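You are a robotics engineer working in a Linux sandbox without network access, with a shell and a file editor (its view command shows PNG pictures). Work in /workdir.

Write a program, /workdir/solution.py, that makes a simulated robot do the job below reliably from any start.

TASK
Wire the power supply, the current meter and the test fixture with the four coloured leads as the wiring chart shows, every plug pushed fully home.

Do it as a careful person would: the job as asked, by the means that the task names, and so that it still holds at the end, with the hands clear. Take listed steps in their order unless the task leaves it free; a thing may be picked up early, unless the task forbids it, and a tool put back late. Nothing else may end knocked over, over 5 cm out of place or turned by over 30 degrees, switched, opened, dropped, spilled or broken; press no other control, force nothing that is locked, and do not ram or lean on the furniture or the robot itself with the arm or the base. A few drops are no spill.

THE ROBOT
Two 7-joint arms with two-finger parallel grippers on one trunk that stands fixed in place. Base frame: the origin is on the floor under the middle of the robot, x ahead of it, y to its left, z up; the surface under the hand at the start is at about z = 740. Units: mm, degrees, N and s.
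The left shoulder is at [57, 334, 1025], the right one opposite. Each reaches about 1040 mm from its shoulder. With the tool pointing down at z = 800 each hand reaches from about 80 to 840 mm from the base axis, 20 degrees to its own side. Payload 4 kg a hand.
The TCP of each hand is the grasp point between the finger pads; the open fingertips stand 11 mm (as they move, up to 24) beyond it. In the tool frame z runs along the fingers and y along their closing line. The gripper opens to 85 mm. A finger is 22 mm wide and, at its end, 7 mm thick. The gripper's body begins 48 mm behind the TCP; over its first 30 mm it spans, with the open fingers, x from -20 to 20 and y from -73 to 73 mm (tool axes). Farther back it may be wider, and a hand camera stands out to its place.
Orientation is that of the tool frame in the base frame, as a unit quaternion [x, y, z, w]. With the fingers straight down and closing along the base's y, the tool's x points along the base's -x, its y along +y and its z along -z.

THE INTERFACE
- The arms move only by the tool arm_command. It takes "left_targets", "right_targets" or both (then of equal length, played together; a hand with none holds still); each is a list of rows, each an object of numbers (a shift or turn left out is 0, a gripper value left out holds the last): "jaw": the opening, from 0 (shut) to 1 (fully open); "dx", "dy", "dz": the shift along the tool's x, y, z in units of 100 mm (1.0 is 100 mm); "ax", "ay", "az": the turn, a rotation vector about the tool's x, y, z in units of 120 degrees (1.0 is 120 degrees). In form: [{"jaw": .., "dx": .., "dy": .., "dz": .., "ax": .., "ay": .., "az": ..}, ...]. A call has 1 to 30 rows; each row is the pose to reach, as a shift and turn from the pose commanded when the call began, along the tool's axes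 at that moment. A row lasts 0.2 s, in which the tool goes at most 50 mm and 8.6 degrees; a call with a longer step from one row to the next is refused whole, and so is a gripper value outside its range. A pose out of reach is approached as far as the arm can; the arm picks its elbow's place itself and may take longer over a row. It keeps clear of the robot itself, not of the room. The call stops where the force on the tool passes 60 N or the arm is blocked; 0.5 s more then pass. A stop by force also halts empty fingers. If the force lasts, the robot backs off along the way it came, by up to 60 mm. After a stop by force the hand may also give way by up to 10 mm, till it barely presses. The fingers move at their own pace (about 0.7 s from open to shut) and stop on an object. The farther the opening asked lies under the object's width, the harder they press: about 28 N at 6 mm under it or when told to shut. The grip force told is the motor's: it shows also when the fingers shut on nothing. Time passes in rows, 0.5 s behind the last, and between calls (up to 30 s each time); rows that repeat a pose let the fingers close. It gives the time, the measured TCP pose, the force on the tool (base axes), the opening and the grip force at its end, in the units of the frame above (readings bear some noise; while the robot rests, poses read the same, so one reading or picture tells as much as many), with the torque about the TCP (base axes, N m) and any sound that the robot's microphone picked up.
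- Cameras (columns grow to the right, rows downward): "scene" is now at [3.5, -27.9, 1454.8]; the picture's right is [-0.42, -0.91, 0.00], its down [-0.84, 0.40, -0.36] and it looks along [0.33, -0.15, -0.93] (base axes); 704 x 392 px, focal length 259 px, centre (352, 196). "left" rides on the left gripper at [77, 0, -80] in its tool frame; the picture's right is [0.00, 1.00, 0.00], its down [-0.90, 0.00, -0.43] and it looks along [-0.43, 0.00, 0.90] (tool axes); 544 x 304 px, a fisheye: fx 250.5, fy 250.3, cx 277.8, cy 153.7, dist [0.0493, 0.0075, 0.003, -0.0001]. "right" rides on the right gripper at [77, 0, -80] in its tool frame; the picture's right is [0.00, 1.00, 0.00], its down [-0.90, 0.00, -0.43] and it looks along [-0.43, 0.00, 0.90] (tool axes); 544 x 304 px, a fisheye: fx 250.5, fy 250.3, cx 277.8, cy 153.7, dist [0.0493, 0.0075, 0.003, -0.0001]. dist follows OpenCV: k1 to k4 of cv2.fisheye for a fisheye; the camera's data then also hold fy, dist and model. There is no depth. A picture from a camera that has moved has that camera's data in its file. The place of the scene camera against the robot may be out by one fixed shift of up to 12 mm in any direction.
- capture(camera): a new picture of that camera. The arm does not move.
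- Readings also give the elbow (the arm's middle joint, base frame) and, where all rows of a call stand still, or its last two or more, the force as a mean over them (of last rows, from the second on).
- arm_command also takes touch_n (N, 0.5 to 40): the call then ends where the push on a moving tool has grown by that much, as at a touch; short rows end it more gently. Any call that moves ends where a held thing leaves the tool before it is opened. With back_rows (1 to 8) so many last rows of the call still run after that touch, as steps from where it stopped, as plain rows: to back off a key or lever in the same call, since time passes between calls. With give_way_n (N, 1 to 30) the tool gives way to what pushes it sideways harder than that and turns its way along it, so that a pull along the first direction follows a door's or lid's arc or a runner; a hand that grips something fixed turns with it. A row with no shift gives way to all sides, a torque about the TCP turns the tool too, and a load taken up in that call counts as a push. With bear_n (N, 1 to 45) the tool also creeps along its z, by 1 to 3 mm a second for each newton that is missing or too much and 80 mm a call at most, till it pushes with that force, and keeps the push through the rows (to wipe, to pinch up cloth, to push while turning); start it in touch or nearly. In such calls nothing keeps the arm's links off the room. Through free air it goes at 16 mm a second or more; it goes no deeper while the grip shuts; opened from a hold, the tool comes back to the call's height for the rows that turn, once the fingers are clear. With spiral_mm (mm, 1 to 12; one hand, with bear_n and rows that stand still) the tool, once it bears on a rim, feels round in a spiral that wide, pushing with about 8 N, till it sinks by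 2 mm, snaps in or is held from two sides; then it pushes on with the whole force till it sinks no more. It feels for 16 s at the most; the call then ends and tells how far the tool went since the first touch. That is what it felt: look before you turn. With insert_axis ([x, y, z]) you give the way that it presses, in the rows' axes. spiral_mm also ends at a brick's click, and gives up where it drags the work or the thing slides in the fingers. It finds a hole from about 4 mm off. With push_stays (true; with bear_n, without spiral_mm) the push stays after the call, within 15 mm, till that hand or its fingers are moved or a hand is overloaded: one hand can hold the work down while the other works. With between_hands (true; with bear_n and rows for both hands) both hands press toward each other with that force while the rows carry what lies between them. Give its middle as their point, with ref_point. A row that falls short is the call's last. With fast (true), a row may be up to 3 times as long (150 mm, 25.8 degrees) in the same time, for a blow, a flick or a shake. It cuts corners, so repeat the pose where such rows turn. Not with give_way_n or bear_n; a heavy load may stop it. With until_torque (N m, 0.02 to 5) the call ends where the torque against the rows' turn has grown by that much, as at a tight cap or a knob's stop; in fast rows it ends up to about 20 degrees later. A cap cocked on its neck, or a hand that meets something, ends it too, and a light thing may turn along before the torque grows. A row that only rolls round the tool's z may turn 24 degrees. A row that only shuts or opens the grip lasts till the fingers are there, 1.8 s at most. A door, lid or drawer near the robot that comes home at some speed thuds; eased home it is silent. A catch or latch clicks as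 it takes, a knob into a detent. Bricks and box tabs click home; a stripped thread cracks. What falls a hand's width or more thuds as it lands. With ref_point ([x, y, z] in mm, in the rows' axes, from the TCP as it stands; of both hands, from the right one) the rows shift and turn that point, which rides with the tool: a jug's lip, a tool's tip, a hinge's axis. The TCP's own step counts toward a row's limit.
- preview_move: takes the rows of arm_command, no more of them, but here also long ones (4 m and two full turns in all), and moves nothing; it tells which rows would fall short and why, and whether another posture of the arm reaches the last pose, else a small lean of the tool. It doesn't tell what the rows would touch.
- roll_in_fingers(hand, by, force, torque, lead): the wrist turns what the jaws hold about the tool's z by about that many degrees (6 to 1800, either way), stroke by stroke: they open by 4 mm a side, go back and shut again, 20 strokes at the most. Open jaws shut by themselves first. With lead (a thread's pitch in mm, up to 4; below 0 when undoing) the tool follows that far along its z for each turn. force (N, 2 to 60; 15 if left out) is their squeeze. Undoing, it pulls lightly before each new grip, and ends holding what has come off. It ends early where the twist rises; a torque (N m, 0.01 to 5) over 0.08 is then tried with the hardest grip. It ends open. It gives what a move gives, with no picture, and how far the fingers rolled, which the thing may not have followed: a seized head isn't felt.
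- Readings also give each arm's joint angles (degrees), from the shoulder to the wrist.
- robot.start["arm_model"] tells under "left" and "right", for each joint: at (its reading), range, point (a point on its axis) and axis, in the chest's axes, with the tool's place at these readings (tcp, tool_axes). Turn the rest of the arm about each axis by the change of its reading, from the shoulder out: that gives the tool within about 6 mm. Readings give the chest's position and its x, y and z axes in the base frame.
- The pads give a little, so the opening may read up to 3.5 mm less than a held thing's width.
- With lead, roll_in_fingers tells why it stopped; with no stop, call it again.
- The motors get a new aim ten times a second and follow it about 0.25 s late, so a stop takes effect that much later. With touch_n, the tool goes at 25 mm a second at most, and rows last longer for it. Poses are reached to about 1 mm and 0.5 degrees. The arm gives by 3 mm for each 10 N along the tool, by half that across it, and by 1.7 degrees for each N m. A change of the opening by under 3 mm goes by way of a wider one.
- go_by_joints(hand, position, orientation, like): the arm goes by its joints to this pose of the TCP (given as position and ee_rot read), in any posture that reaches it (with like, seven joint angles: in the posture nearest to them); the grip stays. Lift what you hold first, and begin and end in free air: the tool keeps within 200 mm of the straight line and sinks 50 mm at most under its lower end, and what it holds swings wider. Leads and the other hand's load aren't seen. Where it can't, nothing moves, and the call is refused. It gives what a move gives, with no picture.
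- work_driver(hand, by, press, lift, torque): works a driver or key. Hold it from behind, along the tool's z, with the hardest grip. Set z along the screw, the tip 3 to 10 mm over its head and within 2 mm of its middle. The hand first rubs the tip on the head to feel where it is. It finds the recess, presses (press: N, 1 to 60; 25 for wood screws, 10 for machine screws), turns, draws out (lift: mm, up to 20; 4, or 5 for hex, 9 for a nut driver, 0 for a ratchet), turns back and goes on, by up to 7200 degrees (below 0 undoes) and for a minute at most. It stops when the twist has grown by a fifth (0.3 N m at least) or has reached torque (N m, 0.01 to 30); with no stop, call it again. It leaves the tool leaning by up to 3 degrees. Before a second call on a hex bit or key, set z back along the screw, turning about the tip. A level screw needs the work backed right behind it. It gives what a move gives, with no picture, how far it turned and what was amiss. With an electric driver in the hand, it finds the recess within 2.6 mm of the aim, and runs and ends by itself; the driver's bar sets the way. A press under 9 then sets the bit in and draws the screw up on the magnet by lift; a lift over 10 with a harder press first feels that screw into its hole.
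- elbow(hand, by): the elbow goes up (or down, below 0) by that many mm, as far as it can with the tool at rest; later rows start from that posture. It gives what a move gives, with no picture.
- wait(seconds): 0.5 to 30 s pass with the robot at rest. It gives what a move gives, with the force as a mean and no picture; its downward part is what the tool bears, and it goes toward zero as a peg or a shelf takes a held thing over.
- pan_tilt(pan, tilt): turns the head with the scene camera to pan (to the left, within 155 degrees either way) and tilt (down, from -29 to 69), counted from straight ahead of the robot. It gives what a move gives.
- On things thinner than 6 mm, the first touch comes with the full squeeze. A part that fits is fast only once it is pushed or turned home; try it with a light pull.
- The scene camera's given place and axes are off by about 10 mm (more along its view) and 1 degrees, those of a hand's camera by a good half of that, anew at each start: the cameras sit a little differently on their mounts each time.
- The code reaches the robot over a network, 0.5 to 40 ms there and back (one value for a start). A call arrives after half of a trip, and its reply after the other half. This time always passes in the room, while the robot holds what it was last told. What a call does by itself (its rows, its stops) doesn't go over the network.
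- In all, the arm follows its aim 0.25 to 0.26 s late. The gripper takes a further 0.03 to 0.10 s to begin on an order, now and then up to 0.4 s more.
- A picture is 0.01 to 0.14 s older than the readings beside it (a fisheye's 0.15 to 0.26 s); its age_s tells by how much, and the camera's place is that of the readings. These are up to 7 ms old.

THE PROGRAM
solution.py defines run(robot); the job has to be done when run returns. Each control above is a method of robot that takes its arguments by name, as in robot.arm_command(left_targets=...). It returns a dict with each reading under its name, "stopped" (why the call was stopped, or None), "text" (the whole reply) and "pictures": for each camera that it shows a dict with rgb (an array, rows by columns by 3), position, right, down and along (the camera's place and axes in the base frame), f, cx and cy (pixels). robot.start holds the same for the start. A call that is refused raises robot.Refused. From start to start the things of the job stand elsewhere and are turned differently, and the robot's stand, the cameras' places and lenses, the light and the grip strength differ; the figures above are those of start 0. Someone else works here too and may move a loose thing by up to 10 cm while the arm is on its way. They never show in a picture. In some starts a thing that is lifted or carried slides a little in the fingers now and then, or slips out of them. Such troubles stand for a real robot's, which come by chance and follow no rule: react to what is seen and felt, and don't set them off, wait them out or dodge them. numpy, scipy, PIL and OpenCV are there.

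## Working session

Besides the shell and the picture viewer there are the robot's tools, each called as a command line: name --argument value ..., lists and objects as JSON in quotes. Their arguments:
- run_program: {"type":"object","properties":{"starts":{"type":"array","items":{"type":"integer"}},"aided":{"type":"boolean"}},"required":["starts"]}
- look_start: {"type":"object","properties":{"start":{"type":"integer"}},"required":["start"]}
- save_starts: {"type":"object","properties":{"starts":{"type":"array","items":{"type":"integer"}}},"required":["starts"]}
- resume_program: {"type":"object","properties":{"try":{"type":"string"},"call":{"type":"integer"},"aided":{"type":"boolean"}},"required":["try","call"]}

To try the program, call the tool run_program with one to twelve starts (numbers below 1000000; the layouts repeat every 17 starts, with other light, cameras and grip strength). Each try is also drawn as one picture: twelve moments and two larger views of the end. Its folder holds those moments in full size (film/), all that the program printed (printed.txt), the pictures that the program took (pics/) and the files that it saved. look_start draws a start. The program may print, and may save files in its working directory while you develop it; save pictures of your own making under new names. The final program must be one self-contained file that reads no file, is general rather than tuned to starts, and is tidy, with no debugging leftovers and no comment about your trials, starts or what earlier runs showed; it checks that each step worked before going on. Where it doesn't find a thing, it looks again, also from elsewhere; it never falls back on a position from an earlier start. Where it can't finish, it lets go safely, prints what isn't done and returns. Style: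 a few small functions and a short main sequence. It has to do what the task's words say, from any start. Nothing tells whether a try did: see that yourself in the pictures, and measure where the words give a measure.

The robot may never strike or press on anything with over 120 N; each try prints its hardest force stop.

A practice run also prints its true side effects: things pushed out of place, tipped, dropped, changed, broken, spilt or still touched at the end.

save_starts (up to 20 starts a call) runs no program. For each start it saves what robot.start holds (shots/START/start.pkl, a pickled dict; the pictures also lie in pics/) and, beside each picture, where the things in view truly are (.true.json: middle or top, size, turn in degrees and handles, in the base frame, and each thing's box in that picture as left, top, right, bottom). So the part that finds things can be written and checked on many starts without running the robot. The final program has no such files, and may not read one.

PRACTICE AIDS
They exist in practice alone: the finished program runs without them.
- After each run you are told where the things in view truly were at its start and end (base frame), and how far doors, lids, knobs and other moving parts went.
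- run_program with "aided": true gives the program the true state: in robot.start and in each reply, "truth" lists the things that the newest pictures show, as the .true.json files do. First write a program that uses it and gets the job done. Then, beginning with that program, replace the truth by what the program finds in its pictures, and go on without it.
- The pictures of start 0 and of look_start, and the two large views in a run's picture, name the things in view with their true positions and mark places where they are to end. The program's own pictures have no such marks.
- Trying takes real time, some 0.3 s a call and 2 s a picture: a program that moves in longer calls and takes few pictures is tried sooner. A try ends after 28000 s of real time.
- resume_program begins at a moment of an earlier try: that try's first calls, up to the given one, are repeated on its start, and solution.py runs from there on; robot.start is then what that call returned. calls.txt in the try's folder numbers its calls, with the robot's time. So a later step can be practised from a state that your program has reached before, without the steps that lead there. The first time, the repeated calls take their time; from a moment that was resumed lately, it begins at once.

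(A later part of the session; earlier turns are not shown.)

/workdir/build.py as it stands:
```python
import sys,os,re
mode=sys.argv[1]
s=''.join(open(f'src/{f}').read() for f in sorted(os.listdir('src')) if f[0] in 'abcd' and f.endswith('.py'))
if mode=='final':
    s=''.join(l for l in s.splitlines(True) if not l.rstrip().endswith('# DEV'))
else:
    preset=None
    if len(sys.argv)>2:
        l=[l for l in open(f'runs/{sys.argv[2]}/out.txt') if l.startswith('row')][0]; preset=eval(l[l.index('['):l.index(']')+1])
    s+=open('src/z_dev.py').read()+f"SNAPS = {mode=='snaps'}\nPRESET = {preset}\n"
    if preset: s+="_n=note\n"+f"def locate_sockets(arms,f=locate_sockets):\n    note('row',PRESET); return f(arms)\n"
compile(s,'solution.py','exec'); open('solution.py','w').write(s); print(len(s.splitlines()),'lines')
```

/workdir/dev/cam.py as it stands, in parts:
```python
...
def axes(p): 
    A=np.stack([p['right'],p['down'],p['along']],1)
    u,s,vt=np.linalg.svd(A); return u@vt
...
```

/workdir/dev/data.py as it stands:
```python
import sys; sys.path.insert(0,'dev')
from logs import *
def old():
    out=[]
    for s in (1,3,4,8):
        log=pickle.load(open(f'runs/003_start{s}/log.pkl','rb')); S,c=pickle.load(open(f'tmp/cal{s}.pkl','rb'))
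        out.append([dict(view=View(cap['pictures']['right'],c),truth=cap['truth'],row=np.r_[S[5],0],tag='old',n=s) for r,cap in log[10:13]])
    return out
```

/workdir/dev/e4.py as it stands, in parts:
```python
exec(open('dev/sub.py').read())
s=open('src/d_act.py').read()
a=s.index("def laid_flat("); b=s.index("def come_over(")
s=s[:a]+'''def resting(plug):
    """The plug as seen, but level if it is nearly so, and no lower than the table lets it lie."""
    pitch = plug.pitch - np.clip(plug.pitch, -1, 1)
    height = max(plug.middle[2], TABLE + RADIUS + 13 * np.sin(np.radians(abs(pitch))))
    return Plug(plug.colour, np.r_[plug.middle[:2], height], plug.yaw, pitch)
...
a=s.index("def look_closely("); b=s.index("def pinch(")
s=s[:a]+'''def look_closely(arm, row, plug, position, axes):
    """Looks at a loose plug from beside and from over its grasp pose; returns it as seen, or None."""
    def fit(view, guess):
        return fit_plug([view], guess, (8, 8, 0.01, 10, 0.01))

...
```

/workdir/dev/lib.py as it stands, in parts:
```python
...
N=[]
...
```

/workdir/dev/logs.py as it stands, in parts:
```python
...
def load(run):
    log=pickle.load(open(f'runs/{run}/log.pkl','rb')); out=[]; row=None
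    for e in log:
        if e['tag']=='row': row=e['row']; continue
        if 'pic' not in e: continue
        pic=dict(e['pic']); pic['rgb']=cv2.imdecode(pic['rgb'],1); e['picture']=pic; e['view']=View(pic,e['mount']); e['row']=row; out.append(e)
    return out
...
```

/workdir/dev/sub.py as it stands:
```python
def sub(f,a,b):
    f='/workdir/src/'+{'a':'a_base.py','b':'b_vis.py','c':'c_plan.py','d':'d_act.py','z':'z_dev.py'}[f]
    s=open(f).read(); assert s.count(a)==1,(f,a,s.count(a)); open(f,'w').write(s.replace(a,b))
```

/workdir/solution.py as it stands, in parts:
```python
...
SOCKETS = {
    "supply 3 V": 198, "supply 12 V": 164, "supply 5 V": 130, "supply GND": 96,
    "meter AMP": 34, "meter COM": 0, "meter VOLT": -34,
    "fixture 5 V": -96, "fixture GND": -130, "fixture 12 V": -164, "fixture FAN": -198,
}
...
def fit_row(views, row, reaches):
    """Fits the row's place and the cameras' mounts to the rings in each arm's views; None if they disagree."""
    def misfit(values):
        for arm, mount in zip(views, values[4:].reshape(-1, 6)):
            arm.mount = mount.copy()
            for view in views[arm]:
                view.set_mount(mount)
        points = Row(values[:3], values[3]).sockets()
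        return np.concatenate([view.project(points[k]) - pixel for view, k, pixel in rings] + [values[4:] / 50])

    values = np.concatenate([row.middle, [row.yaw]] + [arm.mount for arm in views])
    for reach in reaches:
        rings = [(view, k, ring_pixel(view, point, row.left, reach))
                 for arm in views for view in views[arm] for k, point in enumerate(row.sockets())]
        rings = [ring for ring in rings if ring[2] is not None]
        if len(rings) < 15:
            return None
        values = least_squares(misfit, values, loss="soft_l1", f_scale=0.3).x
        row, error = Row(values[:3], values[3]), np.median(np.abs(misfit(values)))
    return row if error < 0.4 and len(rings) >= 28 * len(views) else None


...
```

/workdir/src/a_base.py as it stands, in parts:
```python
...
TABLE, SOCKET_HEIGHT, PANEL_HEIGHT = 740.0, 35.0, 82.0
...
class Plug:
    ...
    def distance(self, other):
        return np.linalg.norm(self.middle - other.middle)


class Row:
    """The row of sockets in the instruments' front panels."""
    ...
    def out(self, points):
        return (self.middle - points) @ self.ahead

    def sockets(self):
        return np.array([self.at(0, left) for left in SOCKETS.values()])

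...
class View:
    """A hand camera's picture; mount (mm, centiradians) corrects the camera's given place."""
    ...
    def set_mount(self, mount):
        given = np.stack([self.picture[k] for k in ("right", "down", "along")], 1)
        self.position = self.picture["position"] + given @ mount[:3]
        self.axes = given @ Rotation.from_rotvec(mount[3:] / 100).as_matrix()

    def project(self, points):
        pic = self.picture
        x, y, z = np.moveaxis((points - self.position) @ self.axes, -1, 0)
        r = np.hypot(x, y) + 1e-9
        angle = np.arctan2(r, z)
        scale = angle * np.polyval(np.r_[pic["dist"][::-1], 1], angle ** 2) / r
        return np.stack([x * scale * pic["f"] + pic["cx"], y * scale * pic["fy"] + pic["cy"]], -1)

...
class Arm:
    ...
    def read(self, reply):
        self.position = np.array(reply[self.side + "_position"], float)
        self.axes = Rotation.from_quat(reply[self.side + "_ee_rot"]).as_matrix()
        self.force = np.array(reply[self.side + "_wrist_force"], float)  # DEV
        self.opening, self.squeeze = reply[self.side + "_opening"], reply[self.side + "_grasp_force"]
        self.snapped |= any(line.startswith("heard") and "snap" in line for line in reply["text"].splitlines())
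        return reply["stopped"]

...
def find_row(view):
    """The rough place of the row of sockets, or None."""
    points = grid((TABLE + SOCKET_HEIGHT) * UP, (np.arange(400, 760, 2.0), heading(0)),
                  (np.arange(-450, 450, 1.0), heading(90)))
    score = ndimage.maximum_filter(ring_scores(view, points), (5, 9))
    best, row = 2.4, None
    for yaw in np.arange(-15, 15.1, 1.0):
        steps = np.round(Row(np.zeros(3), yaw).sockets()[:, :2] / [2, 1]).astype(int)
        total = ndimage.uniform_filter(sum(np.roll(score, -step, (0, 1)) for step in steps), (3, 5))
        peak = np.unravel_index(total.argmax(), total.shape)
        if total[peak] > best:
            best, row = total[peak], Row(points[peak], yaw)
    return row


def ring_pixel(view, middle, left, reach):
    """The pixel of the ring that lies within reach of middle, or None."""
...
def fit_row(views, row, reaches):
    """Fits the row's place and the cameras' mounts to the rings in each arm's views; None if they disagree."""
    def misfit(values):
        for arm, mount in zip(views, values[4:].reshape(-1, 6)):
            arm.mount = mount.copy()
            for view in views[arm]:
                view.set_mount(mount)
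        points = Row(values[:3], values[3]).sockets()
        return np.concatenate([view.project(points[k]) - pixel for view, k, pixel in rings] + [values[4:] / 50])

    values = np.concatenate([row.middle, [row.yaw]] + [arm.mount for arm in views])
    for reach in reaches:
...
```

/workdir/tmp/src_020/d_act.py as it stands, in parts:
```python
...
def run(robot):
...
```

View /workdir/tmp/a.png

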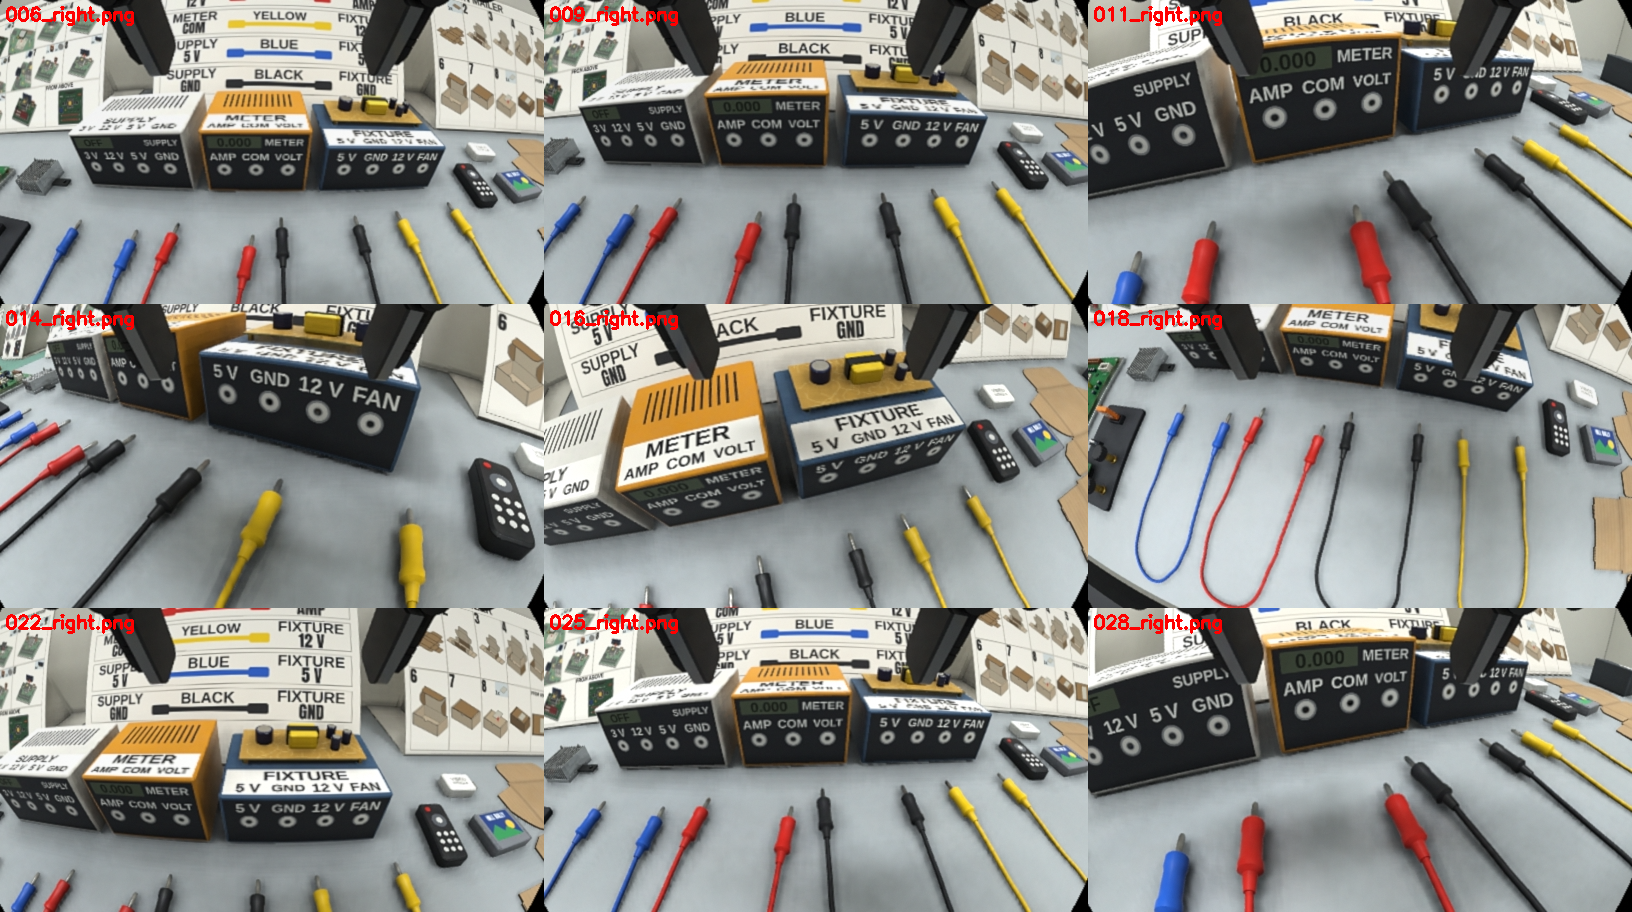

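```bash
cd /workdir; cat > dev/cal.py <<'E'
exec(open('dev/lib.py').read())
import glob,json
class FA:
    def __init__(s): s.mount=np.zeros(6)
def pic(f):
    p={k:(np.array(v) if isinstance(v,list) else v) for k,v in json.load(open(f[:-3]+'json')).items()}
    p['rgb']=cv2.imread(f)[...,::-1]; return p
def pics(run): return [f for f in sorted(glob.glob(f'runs/{run}/pics/*.png')) if not os.path.basename(f).startswith('000')]
E
cat > dev/t30.py <<'E'
exec(open('dev/cal.py').read())
fs=pics('021_start161803')
for k in range(0,30,6):
    r0=find_row(View(pic(fs[k]),np.zeros(6)))
    vs=[View(pic(f),np.zeros(6)) for f in fs[k+1:k+6]]
    r1=find_row(vs[0]); print(r0.middle,r0.yaw,r1 and r1.middle,r1 and r1.yaw)
    print([[int(ring_pixel(v,p,r1.left,14) is not None) for p in r1.sockets()] for v in vs])
    N.clear(); a=FA(); print(fit_row({a:vs},r1,(14,7,4)),N,a.mount)
    N.clear(); a=FA(); [v.set_mount(a.mount) for v in vs]; print(fit_row({a:vs},Row(np.array([505.,13,775]),0),(14,7,4,4)),N,a.mount)
E
python3 dev/t30.py; grep -h "^row" runs/01[78]*/out.txt | cut -c1-200
```

```text
[518.  -9. 775.] 0.0 [524.  32. 775.] 0.0
[[1, 1, 1, 1, 1, 0, 0, 0, 1, 1, 1], [1, 1, 1, 1, 0, 0, 1, 0, 1, 1, 0], [0, 0, 1, 0, 1, 1, 1, 1, 1, 0, 0], [1, 0, 0, 0, 0, 0, 0, 0, 0, 0, 0], [1, 0, 0, 0, 0, 0, 0, 0, 1, 1, 1]]
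None [] [ 17.8 -19.6   6.9  -3.2  -4.6   1. ]
<__main__.Row object at 0x7f2f204f1b00> [('  one', [504.93, 11.45, 775.32, 0.04, -1.02, -6.8, 12.88, 0.94, 1.03, -0.14], 49, 0.14)] [-1.  -6.8 12.9  0.9  1.  -0.1]
[520.  27. 775.] 3.0 [526.  29. 775.] 0.0
[[1, 1, 1, 1, 1, 0, 0, 0, 1, 1, 1], [0, 1, 1, 1, 0, 1, 1, 0, 1, 0, 0], [0, 1, 0, 0, 0, 1, 1, 1, 0, 0, 1], [0, 0, 0, 0, 0, 0, 0, 0, 0, 0, 0], [0, 0, 0, 1, 1, 0, 0, 0, 1, 0, 1]]
None [] [ 11.8 -39.    6.5  -3.2  -1.2  -1.1]
<__main__.Row object at 0x7f2f12f283d0> [('  one', [504.27, 11.51, 774.08, 0.13, -1.04, -8.04, 13.1, 1.02, 1.07, -0.23], 49, 0.1)] [-1.  -8.  13.1  1.   1.1 -0.2]
[524. -17. 775.] 0.0 [530.  29. 775.] 0.0
[[1, 1, 1, 1, 1, 0, 0, 0, 1, 1, 1], [1, 1, 1, 1, 0, 1, 1, 0, 1, 0, 0], [0, 0, 0, 0, 1, 1, 1, 1, 0, 0, 1], [0, 0, 0, 0, 0, 0, 0, 0, 0, 0, 0], [0, 0, 1, 1, 1, 0, 0, 0, 0, 0, 1]]
None [] [  4.  -33.    9.9  -0.6  -2.1  -2.7]
<__main__.Row object at 0x7f2f05d92a50> [('  one', [504.34, 11.42, 774.17, 0.06, -1.07, -7.89, 13.03, 1.02, 1.07, -0.17], 48, 0.11)] [-1.1 -7.9 13.   1.   1.1 -0.2]
[512. -16. 775.] 0.0 [528.  29. 775.] 0.0
[[1, 1, 1, 1, 1, 0, 0, 0, 1, 1, 1], [1, 1, 1, 1, 0, 1, 1, 0, 1, 0, 0], [0, 1, 0, 0, 0, 1, 1, 1, 0, 0, 1], [0, 0, 0, 0, 0, 0, 0, 0, 0, 0, 0], [0, 0, 1, 1, 1, 0, 0, 0, 1, 0, 1]]
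None [('  one', [511.36, 31.34, 755.33, 2.26, 14.51, -30.34, 4.95, -1.73, -2.02, -1.6], 15, 0.4)] [ 14.5 -30.3   4.9  -1.7  -2.   -1.6]
<__main__.Row object at 0x7f2f204f1b00> [('  one', [504.83, 11.61, 775.34, 0.09, -0.57, -6.61, 12.52, 1.07, 0.94, -0.21], 49, 0.16)] [-0.6 -6.6 12.5  1.1  0.9 -0.2]
[526.   3. 775.] -1.0 [528.  30. 775.] 0.0
[[1, 1, 1, 1, 1, 0, 0, 0, 1, 1, 1], [1, 1, 1, 1, 0, 1, 1, 0, 1, 0, 0], [0, 1, 0, 0, 0, 1, 1, 1, 1, 0, 1], [0, 0, 0, 0, 0, 0, 0, 0, 0, 0, 0], [0, 0, 1, 1, 1, 0, 0, 0, 1, 0, 1]]
None [] [ 23.6 -24.1   3.7  -4.1  -3.   -1.6]
<__main__.Row object at 0x7f2f12f283d0> [('  one', [504.26, 11.77, 774.16, 0.09, -0.57, -8.25, 12.94, 0.93, 1.01, -0.19], 49, 0.1)] [-0.6 -8.2 12.9  0.9  1.  -0.2]
row [554.86, -87.49, 775.48, 0.18, -7.72, 3.11, -4.99, -0.09, 0.1, 0.1, 5.15, -0.39, -6.93, 0.09, 0.51, -0.34] 87 0.11
row [504.63, 13.29, 775.16, 0.11, 5.01, 1.81, -1.1, -0.33, -0.02, -0.9, 0.06, -4.8, 5.94, 0.22, 0.93, -0.39] 94 0.07
row [555.05, 12.57, 775.64, 0.07, -5.91, -3.09, -6.5, -0.4, 0.49, 0.21, 5.32, -0.64, -4.06, -0.02, 0.35, -0.27] 94 0.09
row [554.24, 12.74, 774.96, 0.14, 3.64, -0.76, -6.84, -0.76, 0.88, -0.29, -2.78, -3.44, -5.85, -0.01, -0.64, -0.57] 98 0.12
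row [555.13, -36.23, 775.19, 0.08, 0.79, 1.74, -1.38, 0.5, -0.7, -0.07, 9.87, -6.38, -19.1, 0.51, -0.35, -0.85] 94 0.12
row [504.48, 12.58, 775.36, 0.23, -3.99, 0.11, 0.69, 0.33, 0.02, 0.28, -3.18, 3.14, -7.8, -0.08, -0.23, 1.18] 92 0.12
row [605.16, -86.79, 775.02, 0.15, -3.11, -1.31, -3.65, 0.46, 0.06, -0.41, 1.08, -3.38, 8.28, -0.04, -0.06, -1.09] 96 0.15
row [505.16, 12.53, 775.91, 0.09, -3.38, -1.24, -1.28, 0.3, 0.77, 0.63, 1.03, -2.97, -3.91, -0.07, 0.37, 0.1] 89 0.12
row [505.34, 13.0, 775.66, 0.06, 0.01, 1.0, -6.9, 0.27, 0.51, 0.64, 10.7, -3.3, 0.34, -0.73, -0.11, -0.2] 95 0.09
row [504.6, 12.83, 774.91, 0.23, -3.42, -3.75, 0.1, -0.12, 0.33, 0.07, -1.72, -3.49, 2.24, -0.29, -0.24, 0.11] 96 0.16
row [505.09, 12.96, 775.38, 0.05, -0.07, -2.27, 3.05, -0.12, -1.22, -0.65, 7.92, 2.45, -1.63, -1.02, 1.02, 0.97] 95 0.09
row [604.49, 63.56, 774.63, -0.06, 1.35, -7.42, -3.2, -0.6, -0.14, 0.27, -4.34, 3.95, -10.14, 0.07, 0.13, -0.21] 98 0.1
row [504.22, 12.46, 774.85, 0.2, 1.04, 1.68, 6.59, -0.86, 0.49, 0.39, -1.7, -1.23, 1.18, -0.03, -0.95, 1.16] 94 0.11
row [504.72, 13.17, 775.36, -0.09, -2.59, 2.22, 7.98, 0.32, -0.82, -0.26, -2.26, -2.74, 11.03, -0.22, -0.46, -0.34] 93 0.1
row [605.15, 13.13, 775.77, 0.04, -0.07, 2.76, 5.7, -0.02, 0.02, -0.41, -0.21, -0.98, -10.38, -0.11, 0.38, -0.79] 92 0.1
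row [605.11, -36.92, 775.27, 0.12, -2.0, -0.43, -2.79, 1.19, -0.75, -0.62, -3.85, -4.05, -23.27, 0.29, 0.58, 0.34] 98 0.11
row [504.46, 113.55, 775.36, 0.06, 8.83, -2.21, 0.94, -0.6, -0.92, -0.77, 0.89, -5.13, 4.06, -0.31, 1.2, 0.85] 96 0.11
row [554.72, 12.66, 775.09, 0.18, -1.58, 6.57, 7.92, -0.44, 0.58, -0.37, 0.58, 0.74, -14.93, -0.56, 1.28, 0.42] 92 0.11
row [554.68, -36.07, 775.11, 0.02, 2.35, -0.13, -10.94, -0.14, -0.5, 0.1, 2.58, 0.48, 2.05, -0.11, 0.63, -0.69] 95 0.11
row [505.07, 13.73, 775.66, -0.04, -1.74, -5.2, -3.72, -0.1, -0.01, -1.13, -1.32, -4.21, -3.76, 0.35, -0.17, -1.34] 94 0.1
row [604.05, -86.53, 774.54, 0.08, 7.2, -0.03, -11.28, -0.22, -1.42, -0.11, -2.54, 3.03, 2.77, 0.41, 0.37, 0.46] 94 0.1
row [505.16, 12.77, 775.31, 0.07, 1.29, 4.54, 0.4, -0.39, -0.07, -0.05, 3.56, -4.38, -5.24, -0.82, 0.67, 0.3] 93 0.07
row [604.75, 62.97, 775.2, 0.16, 1.97, -3.91, -13.37, 0.49, -0.6, 0.21, -2.34, -4.82, 0.19, 0.08, 1.05, -0.29] 97 0.1
row [605.33, -36.73, 775.42, -0.02, -0.55, 5.86, -7.09, 1.1, 1.3, -0.8, -1.13, -2.76, 1.64, 0.4, -0.52, 1.02] 90 0.11
```

```bash
cd /workdir; nproc; cat > dev/t31.py <<'E'
exec(open('dev/cal.py').read())
from multiprocessing import Pool
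cv2.setNumThreads(1)
X={0:505,1:605,2:605,3:505,4:555,5:505,6:555,7:555,8:555,9:505,10:605,11:505,12:505,13:505,14:505,15:505,16:605}
Y={1:63,2:-37,3:113,4:-87,8:-37,10:-87}
def job(run):
    n=int(run.split('start')[1])%17; fs=pics(run); out=[]
    true=Row(np.array([X[n],Y.get(n,13),775.3]),0.)
    for name,sel in (('first',fs[1:6]),('second',fs[6:11])):
        if len({f[-8:] for f in sel})>1: continue
        vs=[View(pic(f),np.zeros(6)) for f in sel]; a=FA()
        r=fit_row({a:vs},true,(14,7,4))
        if not r:
            a=FA(); vs=[View(pic(f),np.zeros(6)) for f in sel]; r=fit_row({a:vs},find_row(vs[0]),(14,7,4))
        if r: out.append(dict(run=run,files=sel,far=fs[0] if name=='first' else None,mount=a.mount,row=np.r_[r.middle,r.yaw],true=true.middle))
        else: print('nofit',run,name)
    return out
runs=[r for r in sorted(os.listdir('runs')) if r[:3] in('008','009','010','017','018','020','021')]
with Pool(4) as p: S=sum(p.map(job,runs),[])
pickle.dump(S,open('tmp/calsets.pkl','wb'))
M=np.array([s['mount'] for s in S]); D=np.array([s['row']-np.r_[s['true'],0] for s in S])
np.set_printoptions(precision=2); print(len(S),M.mean(0),M.std(0),np.abs(M).max(0)); print(D.mean(0),D.std(0),np.abs(D).max(0))
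E
OMP_NUM_THREADS=1 OPENBLAS_NUM_THREADS=1 python3 dev/t31.py
```

```text
2multiprocessing.pool.RemoteTraceback: 
"""
Traceback (most recent call last):
  File "/workdir/dev/t31.py", line 14, in job
    a=FA(); vs=[View(pic(f),np.zeros(6)) for f in sel]; r=fit_row({a:vs},find_row(vs[0]),(14,7,4))
                                                                                  ~~^^^
IndexError: list index out of range
"""

The above exception was the direct cause of the following exception:

Traceback (most recent call last):
  File "/workdir/dev/t31.py", line 19, in <module>
    with Pool(4) as p: S=sum(p.map(job,runs),[])
                             ~~~~~^^^^^^^^^^
IndexError: list index out of range
```

```bash
cd /workdir; sed -i 's/if len({f\[-8:\] for f in sel})>1: continue/if len(sel)<5 or len({f[-8:] for f in sel})>1: continue/; s/Pool(4)/Pool(2)/' dev/t31.py; OMP_NUM_THREADS=1 OPENBLAS_NUM_THREADS=1 python3 dev/t31.py
```

```text
153 [ 0.21 -0.14 -0.71 -0.14  0.03 -0.05] [3.48 3.82 6.77 0.56 0.63 0.64] [11.08  8.99 23.87  1.68  1.67  1.59]
[-0.28  0.12 -0.23  0.06] [0.47 0.68 1.7  0.07] [ 1.21  2.07 17.87  0.3 ]
```

```bash
cd /workdir; cat > dev/t32.py <<'E'
exec(open('dev/cal.py').read())
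from multiprocessing import Pool
cv2.setNumThreads(1)
S=[s for s in pickle.load(open('tmp/calsets.pkl','rb')) if abs(s['row'][2]-775)<4 and s['run'][:3]>'016']
def wrong(f,true,d):
    v=View(pic(f),true); p=dict(v.picture)
    given=v.axes@Rotation.from_rotvec(d[3:]/100).as_matrix().T
    p['position']=v.position-given@d[:3]; p['right'],p['down'],p['along']=given.T
    return View(p,np.zeros(6))
K=float(sys.argv[1]); CODE=sys.argv[2]
if len(sys.argv)>3: exec(open(sys.argv[3]).read())
def job(i):
    s=S[i%len(S)]; d=np.random.default_rng(i).normal(size=6)*K*np.array([3.6,3.8,7,.6,.6,.6])
    far=find_row(wrong(s['far'],s['mount'],d)) if s['far'] else None
    vs=[wrong(f,s['mount'],d) for f in s['files']]; a=FA(); t=time.time()
    row=Row(s['true']+[10,0,0],0.) if not s['far'] else far
    first=find_row(vs[0])
    r=eval(CODE,globals(),dict(a=a,vs=vs,row=row,first=first)) if row else None
    nan=np.full(4,np.nan); e=lambda r:np.r_[r.middle-s['true'],r.yaw] if r else nan
    return np.r_[i,d,e(far) if s['far'] else np.zeros(4),e(first),e(r),time.time()-t]
with Pool(2) as p: R=np.array(p.map(job,range(int(os.environ.get('N',200)))))
bad=~(np.abs(R[:,15:18]).max(1)<4)
print('bad',bad.sum(),'of',len(R),'none far',np.isnan(R[:,7]).sum(),'none first',np.isnan(R[:,11]).sum(),'t',R[:,-1].mean())
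f=R[R[:,7]!=0]
print('far sd',np.nanstd(f[:,7:11],0),np.nanmax(np.abs(f[:,7:11]),0),'first sd',np.nanstd(R[:,11:15],0),np.nanmax(np.abs(R[:,11:15]),0))
print(R[bad][:8,:-1])
E
export OMP_NUM_THREADS=1 OPENBLAS_NUM_THREADS=1; python3 - <<'E'
import pickle,numpy as np
for s in pickle.load(open('tmp/calsets.pkl','rb')):
    if abs(s['row'][2]-775)>3: print(s['run'],s['files'][0],s['row'].round(1),s['mount'].round(1))
E
time python3 dev/t32.py 1 "fit_row({a:vs},first or row,(14,7,4))"; python3 dev/t32.py 1.7 "fit_row({a:vs},first or row,(14,7,4))"
```

```text
010_start54 runs/010_start54/pics/009_right.png [5.055e+02 1.109e+02 7.574e+02 1.000e-01] [-5.3 -7.5  0.2 -0.6  0.3  0.3]
bad 3 of 200 none far 0 none first 0 t 2.076988800764084
far sd [6.8 5.5 0.  0.9] [31.  16.   0.3  4. ] first sd [8.1 5.9 0.  1.2] [33.  30.   0.3  6. ]
[[ 13.    6.6 -11.7   6.7   0.    0.8   0.2   0.    0.    0.    0.   25.  -30.   -0.3   0.    nan   nan   nan   nan]
 [ 26.   -6.9 -11.5   8.1   0.9   0.8  -0.3  31.   16.   -0.3   4.   25.   24.   -0.3   0.    nan   nan   nan   nan]
 [ 63.    2.6   8.8 -11.6  -0.1   0.7   0.6   0.    0.    0.    0.  -17.   12.   -0.3   0.    nan   nan   nan   nan]]
bad 25 of 200 none far 3 none first 2 t 2.180712186098099
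far sd [10.6  9.   0.   1.4] [31.  27.   0.3  6. ] first sd [14.8 11.7  0.   1.5] [79.  53.   0.3  6. ]
[[  3.   12.5 -16.5   5.   -0.6  -0.5  -0.2   0.    0.    0.    0.   29.  -31.   -0.3   0.   -0.5 -33.    0.6   0.1]
 [  6.    6.4  11.5 -30.4  -0.1   1.    1.4   nan   nan   nan   nan -25.   16.   -0.3   1.    nan   nan   nan   nan]
 [ 13.   11.2 -19.9  11.4   0.1   1.3   0.4   0.    0.    0.    0.   79.  -47.   -0.3   0.    nan   nan   nan   nan]
 [ 26.  -11.8 -19.5  13.7   1.6   1.4  -0.4   nan   nan   nan   nan   nan   nan   nan   nan   nan   nan   nan   nan]
 [ 34.   -0.2  -8.1  30.6   0.5   0.7  -0.2  11.   16.   -0.3   0.   53.  -15.   -0.3   0.    nan   nan   nan   nan]
 [ 54.   -5.9  -1.3  14.8   1.8  -0.5   1.3  13.   13.   -0.3   2.   11.   -9.   -0.3   2.    nan   nan   nan   nan]
 [ 55.    5.2 -19.2  -3.6   1.5  -1.3   0.1   0.    0.    0.    0.   45.  -20.   -0.3   0.    nan   nan   nan   nan]
 [ 58.   -3.5   0.6 -25.1  -1.4  -0.8  -0.2 -11.  -12.   -0.3  -1.  -11.  -13.   -0.3   0.    nan   nan   nan   nan]]
real	3m58.241s
user	7m20.279s
sys	0m30.375s
```

```bash
cd /workdir; head -5 runs/010_start54/out.txt | cut -c1-200; ls runs/010_start54/pics/*.png | head -16 | xargs -n1 basename | tr '\n' ' '; cat > dev/t33.py <<'E'
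exec(open('dev/cal.py').read())
fs=pics('010_start54'); vs=[View(pic(f),np.zeros(6)) for f in fs[1:6]]; a=FA()
r=fit_row({a:vs},Row(np.array([505.,113,775.3]),0.),(14,7,4)); print(r,N)
r=find_row(vs[0]); print(r.middle)
a=FA(); r=fit_row({a:vs},r,(14,7,4)); print(r,N)
print([v.picture['position'] for v in vs])
E
python3 dev/t33.py
```

```text
  one [505.04, 113.44, 773.96, 0.07, -2.79, 5.58, -9.33, -0.68, 0.24, 0.34] 43 0.06
  one [504.45, 112.08, 775.79, -0.05, -0.77, 0.96, -1.82, 0.81, 0.65, 0.11] 48 0.07
row [504.81, 112.49, 775.12, 0.14, -3.87, 6.92, -10.11, -0.43, 0.3, 0.3, -0.88, 0.49, -1.13, 0.73, 0.85, -0.09] 90 0.11
SURVEY 0 [] call 51 t=93
  loose [('red', 0.98, [-112, 15, 5], 14, 1, {}), ('red', 0.98, [-132, 90, 5], 14, 1, {}), ('yellow', 0.97, [-50, -166, 3], 2, 1, {}), ('yellow', 0.97, [-46, -244, 3], 2, 1, {}), ('blue', 0.98, [-78, 
000_left.png 000_right.png 000_scene.png 006_right.png 009_right.png 013_right.png 016_right.png 019_right.png 021_right.png 024_right.png 026_right.png 030_right.png 033_right.png 036_right.png 038_right.png 041_right.png <__main__.Row object at 0x7f4d861243d0> [('  one', [505.5, 110.93, 757.43, 0.07, -5.3, -7.46, 0.25, -0.59, 0.25, 0.34], 45, 0.06)]Traceback (most recent call last):
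  File "/workdir/dev/t33.py", line 4, in <module>
    r=find_row(vs[0]); print(r.middle)
                             ^^^^^^^^
AttributeError: 'NoneType' object has no attribute 'middle'
```

```bash
cd /workdir; python3 - <<'E'
exec(open('dev/sub.py').read())
sub('a','''    """The rough place of the row of sockets, or None."""
''','''    """The rough place of the row of sockets, or None. The row's size in the picture tells its distance."""
''')
sub('a','''    for yaw in np.arange(-15, 15.1, 1.0):
        steps = np.round(Row(np.zeros(3), yaw).sockets()[:, :2] / [2, 1]).astype(int)
''','''    for yaw, scale in itertools.product(np.arange(-15, 15.1, 1.0), np.arange(0.8, 1.25, 0.025)):
        steps = np.round(scale * Row(np.zeros(3), yaw).sockets()[:, :2] / [2, 1]).astype(int)
''')
sub('a','''Row(points[peak], yaw)
''','''Row(view.position + (points[peak] - view.position) / scale, yaw)
''')
sub('a','''        points = Row(values[:3], values[3]).sockets()
        return np.concatenate([view.project(points[k]) - pixel for view, k, pixel in rings] + [values[4:] / 50])
''','''        points = Row(values[:3], values[3]).sockets()
        unlikely = np.r_[(values[2] - TABLE - SOCKET_HEIGHT) / 10, values[4:] / 50]
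        return np.concatenate([view.project(points[k]) - pixel for view, k, pixel in rings] + [unlikely])
''')
E
export OMP_NUM_THREADS=1 OPENBLAS_NUM_THREADS=1; time N=160 python3 dev/t32.py 2 "fit_row({a:vs},first or row,(14,7,4))"
```

```text
bad 0 of 160 none far 0 none first 0 t 4.336340935528279
far sd [12.4  9.8 11.8  1.3] [30.1 26.4 33.4  4. ] first sd [12.7  9.2 11.6  1.3] [34.6 24.6 29.9  4. ]
[]
real	7m29.979s
user	14m21.643s
sys	0m27.493s
```

```bash
cd /workdir; python3 - <<'E'
exec(open('dev/sub.py').read())
sub('a','''    return row if error < 0.4 and len(rings) >= 28 * len(views) else None
''','''    unseen = len(SOCKETS) - len({k for _, k, _ in rings})
    return row if error < 0.4 and unseen <= 1 and len(rings) >= 28 * len(views) else None
''')
E
python3 build.py final; sed -n '/^def find_row/,/^def look_at_row/p' solution.py
```

```text
963 lines
def find_row(view):
    """The rough place of the row of sockets, or None. The row's size in the picture tells its distance."""
    points = grid((TABLE + SOCKET_HEIGHT) * UP, (np.arange(400, 760, 2.0), heading(0)),
                  (np.arange(-450, 450, 1.0), heading(90)))
    score = ndimage.maximum_filter(ring_scores(view, points), (5, 9))
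    best, row = 2.4, None
    for yaw, scale in itertools.product(np.arange(-15, 15.1, 1.0), np.arange(0.8, 1.25, 0.025)):
        steps = np.round(scale * Row(np.zeros(3), yaw).sockets()[:, :2] / [2, 1]).astype(int)
        total = ndimage.uniform_filter(sum(np.roll(score, -step, (0, 1)) for step in steps), (3, 5))
        peak = np.unravel_index(total.argmax(), total.shape)
        if total[peak] > best:
            best, row = total[peak], Row(view.position + (points[peak] - view.position) / scale, yaw)
    return row


def ring_pixel(view, middle, left, reach):
    """The pixel of the ring that lies within reach of middle, or None."""
    def steps(half):
        return np.arange(-4 * half, 4 * half + 1) / 4

    radius = np.hypot(*np.meshgrid(steps(11), steps(11)))
    ring = cv2.GaussianBlur(np.float32((radius > 2.8) & (radius < 7.4)), (0, 0), 3)
    seen = view.sample(grid(middle, (steps(11 + reach), UP), (steps(11 + reach), left)), view.rgb).mean(2)
    match = cv2.matchTemplate(np.nan_to_num(seen), ring, cv2.TM_CCOEFF_NORMED)
    if match.max() < 0.88:
        return None
    i, j = np.array(ndimage.center_of_mass(np.maximum(match - match.max() + 0.05, 0))) / 4 - reach
    return view.project(middle + i * UP + j * left)


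def fit_row(views, row, reaches):
    """Fits the row's place and the cameras' mounts to the rings in each arm's views; None if they disagree."""
    def misfit(values):
        for arm, mount in zip(views, values[4:].reshape(-1, 6)):
            arm.mount = mount.copy()
            for view in views[arm]:
                view.set_mount(mount)
        points = Row(values[:3], values[3]).sockets()
        unlikely = np.r_[(values[2] - TABLE - SOCKET_HEIGHT) / 10, values[4:] / 50]
        return np.concatenate([view.project(points[k]) - pixel for view, k, pixel in rings] + [unlikely])

    values = np.concatenate([row.middle, [row.yaw]] + [arm.mount for arm in views])
    for reach in reaches:
        rings = [(view, k, ring_pixel(view, point, row.left, reach))
                 for arm in views for view in views[arm] for k, point in enumerate(row.sockets())]
        rings = [ring for ring in rings if ring[2] is not None]
        if len(rings) < 15:
            return None
        values = least_squares(misfit, values, loss="soft_l1", f_scale=0.3).x
        row, error = Row(values[:3], values[3]), np.median(np.abs(misfit(values)))
    unseen = len(SOCKETS) - len({k for _, k, _ in rings})
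    return row if error < 0.4 and unseen <= 1 and len(rings) >= 28 * len(views) else None


def look_at_row(arm, row):
```

save_starts --starts '[1000,1001,1002,1003,1004,1005,1006,1007,1008,1009,1010,1011,1012,1013,1014,1015,1016,1017,1018,1019]'

```text
shots/1000: start.pkl, pics/000_scene.true.json, pics/000_right.true.json, pics/000_left.true.json
shots/1001: start.pkl, pics/000_scene.true.json, pics/000_right.true.json, pics/000_left.true.json
shots/1002: start.pkl, pics/000_scene.true.json, pics/000_right.true.json, pics/000_left.true.json
shots/1003: start.pkl, pics/000_scene.true.json, pics/000_right.true.json, pics/000_left.true.json
shots/1004: start.pkl, pics/000_scene.true.json, pics/000_right.true.json, pics/000_left.true.json
shots/1005: start.pkl, pics/000_scene.true.json, pics/000_right.true.json, pics/000_left.true.json
shots/1006: start.pkl, pics/000_scene.true.json, pics/000_right.true.json, pics/000_left.true.json
shots/1007: start.pkl, pics/000_scene.true.json, pics/000_right.true.json, pics/000_left.true.json
shots/1008: start.pkl, pics/000_scene.true.json, pics/000_right.true.json, pics/000_left.true.json
shots/1009: start.pkl, pics/000_scene.true.json, pics/000_right.true.json, pics/000_left.true.json
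shots/1010: start.pkl, pics/000_scene.true.json, pics/000_right.true.json, pics/000_left.true.json
shots/1011: start.pkl, pics/000_scene.true.json, pics/000_right.true.json, pics/000_left.true.json
shots/1012: start.pkl, pics/000_scene.true.json, pics/000_right.true.json, pics/000_left.true.json
shots/1013: start.pkl, pics/000_scene.true.json, pics/000_right.true.json, pics/000_left.true.json
shots/1014: start.pkl, pics/000_scene.true.json, pics/000_right.true.json, pics/000_left.true.json
shots/1015: start.pkl, pics/000_scene.true.json, pics/000_right.true.json, pics/000_left.true.json
shots/1016: start.pkl, pics/000_scene.true.json, pics/000_right.true.json, pics/000_left.true.json
shots/1017: start.pkl, pics/000_scene.true.json, pics/000_right.true.json, pics/000_left.true.json
shots/1018: start.pkl, pics/000_scene.true.json, pics/000_right.true.json, pics/000_left.true.json
shots/1019: start.pkl, pics/000_scene.true.json, pics/000_right.true.json, pics/000_left.true.json
```

save_starts --starts '[1020,1021,1022,1023,1024,1025,1026,1027,1028,1029,1030,1031,1032,1033,1034,1035,1036,1037,1038,1039]'

```text
shots/1020: start.pkl, pics/000_scene.true.json, pics/000_right.true.json, pics/000_left.true.json
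shots/1021: start.pkl, pics/000_scene.true.json, pics/000_right.true.json, pics/000_left.true.json
shots/1022: start.pkl, pics/000_scene.true.json, pics/000_right.true.json, pics/000_left.true.json
shots/1023: start.pkl, pics/000_scene.true.json, pics/000_right.true.json, pics/000_left.true.json
shots/1024: start.pkl, pics/000_scene.true.json, pics/000_right.true.json, pics/000_left.true.json
shots/1025: start.pkl, pics/000_scene.true.json, pics/000_right.true.json, pics/000_left.true.json
shots/1026: start.pkl, pics/000_scene.true.json, pics/000_right.true.json, pics/000_left.true.json
shots/1027: start.pkl, pics/000_scene.true.json, pics/000_right.true.json, pics/000_left.true.json
shots/1028: start.pkl, pics/000_scene.true.json, pics/000_right.true.json, pics/000_left.true.json
shots/1029: start.pkl, pics/000_scene.true.json, pics/000_right.true.json, pics/000_left.true.json
shots/1030: start.pkl, pics/000_scene.true.json, pics/000_right.true.json, pics/000_left.true.json
shots/1031: start.pkl, pics/000_scene.true.json, pics/000_right.true.json, pics/000_left.true.json
shots/1032: start.pkl, pics/000_scene.true.json, pics/000_right.true.json, pics/000_left.true.json
shots/1033: start.pkl, pics/000_scene.true.json, pics/000_right.true.json, pics/000_left.true.json
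shots/1034: start.pkl, pics/000_scene.true.json, pics/000_right.true.json, pics/000_left.true.json
shots/1035: start.pkl, pics/000_scene.true.json, pics/000_right.true.json, pics/000_left.true.json
shots/1036: start.pkl, pics/000_scene.true.json, pics/000_right.true.json, pics/000_left.true.json
shots/1037: start.pkl, pics/000_scene.true.json, pics/000_right.true.json, pics/000_left.true.json
shots/1038: start.pkl, pics/000_scene.true.json, pics/000_right.true.json, pics/000_left.true.json
shots/1039: start.pkl, pics/000_scene.true.json, pics/000_right.true.json, pics/000_left.true.json
```

save_starts --starts '[1040,1041,1042,1043,1044,1045,1046,1047,1048,1049,1050,1051,1052,1053,1054,1055,1056,1057,1058,1059]'

```text
shots/1040: start.pkl, pics/000_scene.true.json, pics/000_right.true.json, pics/000_left.true.json
shots/1041: start.pkl, pics/000_scene.true.json, pics/000_right.true.json, pics/000_left.true.json
shots/1042: start.pkl, pics/000_scene.true.json, pics/000_right.true.json, pics/000_left.true.json
shots/1043: start.pkl, pics/000_scene.true.json, pics/000_right.true.json, pics/000_left.true.json
shots/1044: start.pkl, pics/000_scene.true.json, pics/000_right.true.json, pics/000_left.true.json
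shots/1045: start.pkl, pics/000_scene.true.json, pics/000_right.true.json, pics/000_left.true.json
shots/1046: start.pkl, pics/000_scene.true.json, pics/000_right.true.json, pics/000_left.true.json
shots/1047: start.pkl, pics/000_scene.true.json, pics/000_right.true.json, pics/000_left.true.json
shots/1048: start.pkl, pics/000_scene.true.json, pics/000_right.true.json, pics/000_left.true.json
shots/1049: start.pkl, pics/000_scene.true.json, pics/000_right.true.json, pics/000_left.true.json
shots/1050: start.pkl, pics/000_scene.true.json, pics/000_right.true.json, pics/000_left.true.json
shots/1051: start.pkl, pics/000_scene.true.json, pics/000_right.true.json, pics/000_left.true.json
shots/1052: start.pkl, pics/000_scene.true.json, pics/000_right.true.json, pics/000_left.true.json
shots/1053: start.pkl, pics/000_scene.true.json, pics/000_right.true.json, pics/000_left.true.json
shots/1054: start.pkl, pics/000_scene.true.json, pics/000_right.true.json, pics/000_left.true.json
shots/1055: start.pkl, pics/000_scene.true.json, pics/000_right.true.json, pics/000_left.true.json
shots/1056: start.pkl, pics/000_scene.true.json, pics/000_right.true.json, pics/000_left.true.json
shots/1057: start.pkl, pics/000_scene.true.json, pics/000_right.true.json, pics/000_left.true.json
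shots/1058: start.pkl, pics/000_scene.true.json, pics/000_right.true.json, pics/000_left.true.json
shots/1059: start.pkl, pics/000_scene.true.json, pics/000_right.true.json, pics/000_left.true.json
```

save_starts --starts '[1060,1061,1062,1063,1064,1065,1066,1067,1068,1069,1070,1071,1072,1073,1074,1075,1076,1077,1078,1079]'

```text
shots/1060: start.pkl, pics/000_scene.true.json, pics/000_right.true.json, pics/000_left.true.json
shots/1061: start.pkl, pics/000_scene.true.json, pics/000_right.true.json, pics/000_left.true.json
shots/1062: start.pkl, pics/000_scene.true.json, pics/000_right.true.json, pics/000_left.true.json
shots/1063: start.pkl, pics/000_scene.true.json, pics/000_right.true.json, pics/000_left.true.json
shots/1064: start.pkl, pics/000_scene.true.json, pics/000_right.true.json, pics/000_left.true.json
shots/1065: start.pkl, pics/000_scene.true.json, pics/000_right.true.json, pics/000_left.true.json
shots/1066: start.pkl, pics/000_scene.true.json, pics/000_right.true.json, pics/000_left.true.json
shots/1067: start.pkl, pics/000_scene.true.json, pics/000_right.true.json, pics/000_left.true.json
shots/1068: start.pkl, pics/000_scene.true.json, pics/000_right.true.json, pics/000_left.true.json
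shots/1069: start.pkl, pics/000_scene.true.json, pics/000_right.true.json, pics/000_left.true.json
shots/1070: start.pkl, pics/000_scene.true.json, pics/000_right.true.json, pics/000_left.true.json
shots/1071: start.pkl, pics/000_scene.true.json, pics/000_right.true.json, pics/000_left.true.json
shots/1072: start.pkl, pics/000_scene.true.json, pics/000_right.true.json, pics/000_left.true.json
shots/1073: start.pkl, pics/000_scene.true.json, pics/000_right.true.json, pics/000_left.true.json
shots/1074: start.pkl, pics/000_scene.true.json, pics/000_right.true.json, pics/000_left.true.json
shots/1075: start.pkl, pics/000_scene.true.json, pics/000_right.true.json, pics/000_left.true.json
shots/1076: start.pkl, pics/000_scene.true.json, pics/000_right.true.json, pics/000_left.true.json
shots/1077: start.pkl, pics/000_scene.true.json, pics/000_right.true.json, pics/000_left.true.json
shots/1078: start.pkl, pics/000_scene.true.json, pics/000_right.true.json, pics/000_left.true.json
shots/1079: start.pkl, pics/000_scene.true.json, pics/000_right.true.json, pics/000_left.true.json
```

save_starts --starts '[1080,1081,1082,1083,1084,1085,1086,1087,1088,1089,1090,1091,1092,1093,1094,1095,1096,1097,1098,1099]'

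```text
shots/1080: start.pkl, pics/000_scene.true.json, pics/000_right.true.json, pics/000_left.true.json
shots/1081: start.pkl, pics/000_scene.true.json, pics/000_right.true.json, pics/000_left.true.json
shots/1082: start.pkl, pics/000_scene.true.json, pics/000_right.true.json, pics/000_left.true.json
shots/1083: start.pkl, pics/000_scene.true.json, pics/000_right.true.json, pics/000_left.true.json
shots/1084: start.pkl, pics/000_scene.true.json, pics/000_right.true.json, pics/000_left.true.json
shots/1085: start.pkl, pics/000_scene.true.json, pics/000_right.true.json, pics/000_left.true.json
shots/1086: start.pkl, pics/000_scene.true.json, pics/000_right.true.json, pics/000_left.true.json
shots/1087: start.pkl, pics/000_scene.true.json, pics/000_right.true.json, pics/000_left.true.json
shots/1088: start.pkl, pics/000_scene.true.json, pics/000_right.true.json, pics/000_left.true.json
shots/1089: start.pkl, pics/000_scene.true.json, pics/000_right.true.json, pics/000_left.true.json
shots/1090: start.pkl, pics/000_scene.true.json, pics/000_right.true.json, pics/000_left.true.json
shots/1091: start.pkl, pics/000_scene.true.json, pics/000_right.true.json, pics/000_left.true.json
shots/1092: start.pkl, pics/000_scene.true.json, pics/000_right.true.json, pics/000_left.true.json
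shots/1093: start.pkl, pics/000_scene.true.json, pics/000_right.true.json, pics/000_left.true.json
shots/1094: start.pkl, pics/000_scene.true.json, pics/000_right.true.json, pics/000_left.true.json
shots/1095: start.pkl, pics/000_scene.true.json, pics/000_right.true.json, pics/000_left.true.json
shots/1096: start.pkl, pics/000_scene.true.json, pics/000_right.true.json, pics/000_left.true.json
shots/1097: start.pkl, pics/000_scene.true.json, pics/000_right.true.json, pics/000_left.true.json
shots/1098: start.pkl, pics/000_scene.true.json, pics/000_right.true.json, pics/000_left.true.json
shots/1099: start.pkl, pics/000_scene.true.json, pics/000_right.true.json, pics/000_left.true.json
```

save_starts --starts '[1100,1101,1102,1103,1104,1105,1106,1107,1108,1109,1110,1111,1112,1113,1114,1115,1116,1117,1118,1119]'

```text
shots/1100: start.pkl, pics/000_scene.true.json, pics/000_right.true.json, pics/000_left.true.json
shots/1101: start.pkl, pics/000_scene.true.json, pics/000_right.true.json, pics/000_left.true.json
shots/1102: start.pkl, pics/000_scene.true.json, pics/000_right.true.json, pics/000_left.true.json
shots/1103: start.pkl, pics/000_scene.true.json, pics/000_right.true.json, pics/000_left.true.json
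shots/1104: start.pkl, pics/000_scene.true.json, pics/000_right.true.json, pics/000_left.true.json
shots/1105: start.pkl, pics/000_scene.true.json, pics/000_right.true.json, pics/000_left.true.json
shots/1106: start.pkl, pics/000_scene.true.json, pics/000_right.true.json, pics/000_left.true.json
shots/1107: start.pkl, pics/000_scene.true.json, pics/000_right.true.json, pics/000_left.true.json
shots/1108: start.pkl, pics/000_scene.true.json, pics/000_right.true.json, pics/000_left.true.json
shots/1109: start.pkl, pics/000_scene.true.json, pics/000_right.true.json, pics/000_left.true.json
shots/1110: start.pkl, pics/000_scene.true.json, pics/000_right.true.json, pics/000_left.true.json
shots/1111: start.pkl, pics/000_scene.true.json, pics/000_right.true.json, pics/000_left.true.json
shots/1112: start.pkl, pics/000_scene.true.json, pics/000_right.true.json, pics/000_left.true.json
shots/1113: start.pkl, pics/000_scene.true.json, pics/000_right.true.json, pics/000_left.true.json
shots/1114: start.pkl, pics/000_scene.true.json, pics/000_right.true.json, pics/000_left.true.json
shots/1115: start.pkl, pics/000_scene.true.json, pics/000_right.true.json, pics/000_left.true.json
shots/1116: start.pkl, pics/000_scene.true.json, pics/000_right.true.json, pics/000_left.true.json
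shots/1117: start.pkl, pics/000_scene.true.json, pics/000_right.true.json, pics/000_left.true.json
shots/1118: start.pkl, pics/000_scene.true.json, pics/000_right.true.json, pics/000_left.true.json
shots/1119: start.pkl, pics/000_scene.true.json, pics/000_right.true.json, pics/000_left.true.json
```

save_starts --starts '[1120,1121,1122,1123,1124,1125,1126,1127,1128,1129,1130,1131,1132,1133,1134,1135,1136,1137,1138,1139]'

```text
shots/1120: start.pkl, pics/000_scene.true.json, pics/000_right.true.json, pics/000_left.true.json
shots/1121: start.pkl, pics/000_scene.true.json, pics/000_right.true.json, pics/000_left.true.json
shots/1122: start.pkl, pics/000_scene.true.json, pics/000_right.true.json, pics/000_left.true.json
shots/1123: start.pkl, pics/000_scene.true.json, pics/000_right.true.json, pics/000_left.true.json
shots/1124: start.pkl, pics/000_scene.true.json, pics/000_right.true.json, pics/000_left.true.json
shots/1125: start.pkl, pics/000_scene.true.json, pics/000_right.true.json, pics/000_left.true.json
shots/1126: start.pkl, pics/000_scene.true.json, pics/000_right.true.json, pics/000_left.true.json
shots/1127: start.pkl, pics/000_scene.true.json, pics/000_right.true.json, pics/000_left.true.json
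shots/1128: start.pkl, pics/000_scene.true.json, pics/000_right.true.json, pics/000_left.true.json
shots/1129: start.pkl, pics/000_scene.true.json, pics/000_right.true.json, pics/000_left.true.json
shots/1130: start.pkl, pics/000_scene.true.json, pics/000_right.true.json, pics/000_left.true.json
shots/1131: start.pkl, pics/000_scene.true.json, pics/000_right.true.json, pics/000_left.true.json
shots/1132: start.pkl, pics/000_scene.true.json, pics/000_right.true.json, pics/000_left.true.json
shots/1133: start.pkl, pics/000_scene.true.json, pics/000_right.true.json, pics/000_left.true.json
shots/1134: start.pkl, pics/000_scene.true.json, pics/000_right.true.json, pics/000_left.true.json
shots/1135: start.pkl, pics/000_scene.true.json, pics/000_right.true.json, pics/000_left.true.json
shots/1136: start.pkl, pics/000_scene.true.json, pics/000_right.true.json, pics/000_left.true.json
shots/1137: start.pkl, pics/000_scene.true.json, pics/000_right.true.json, pics/000_left.true.json
shots/1138: start.pkl, pics/000_scene.true.json, pics/000_right.true.json, pics/000_left.true.json
shots/1139: start.pkl, pics/000_scene.true.json, pics/000_right.true.json, pics/000_left.true.json
```

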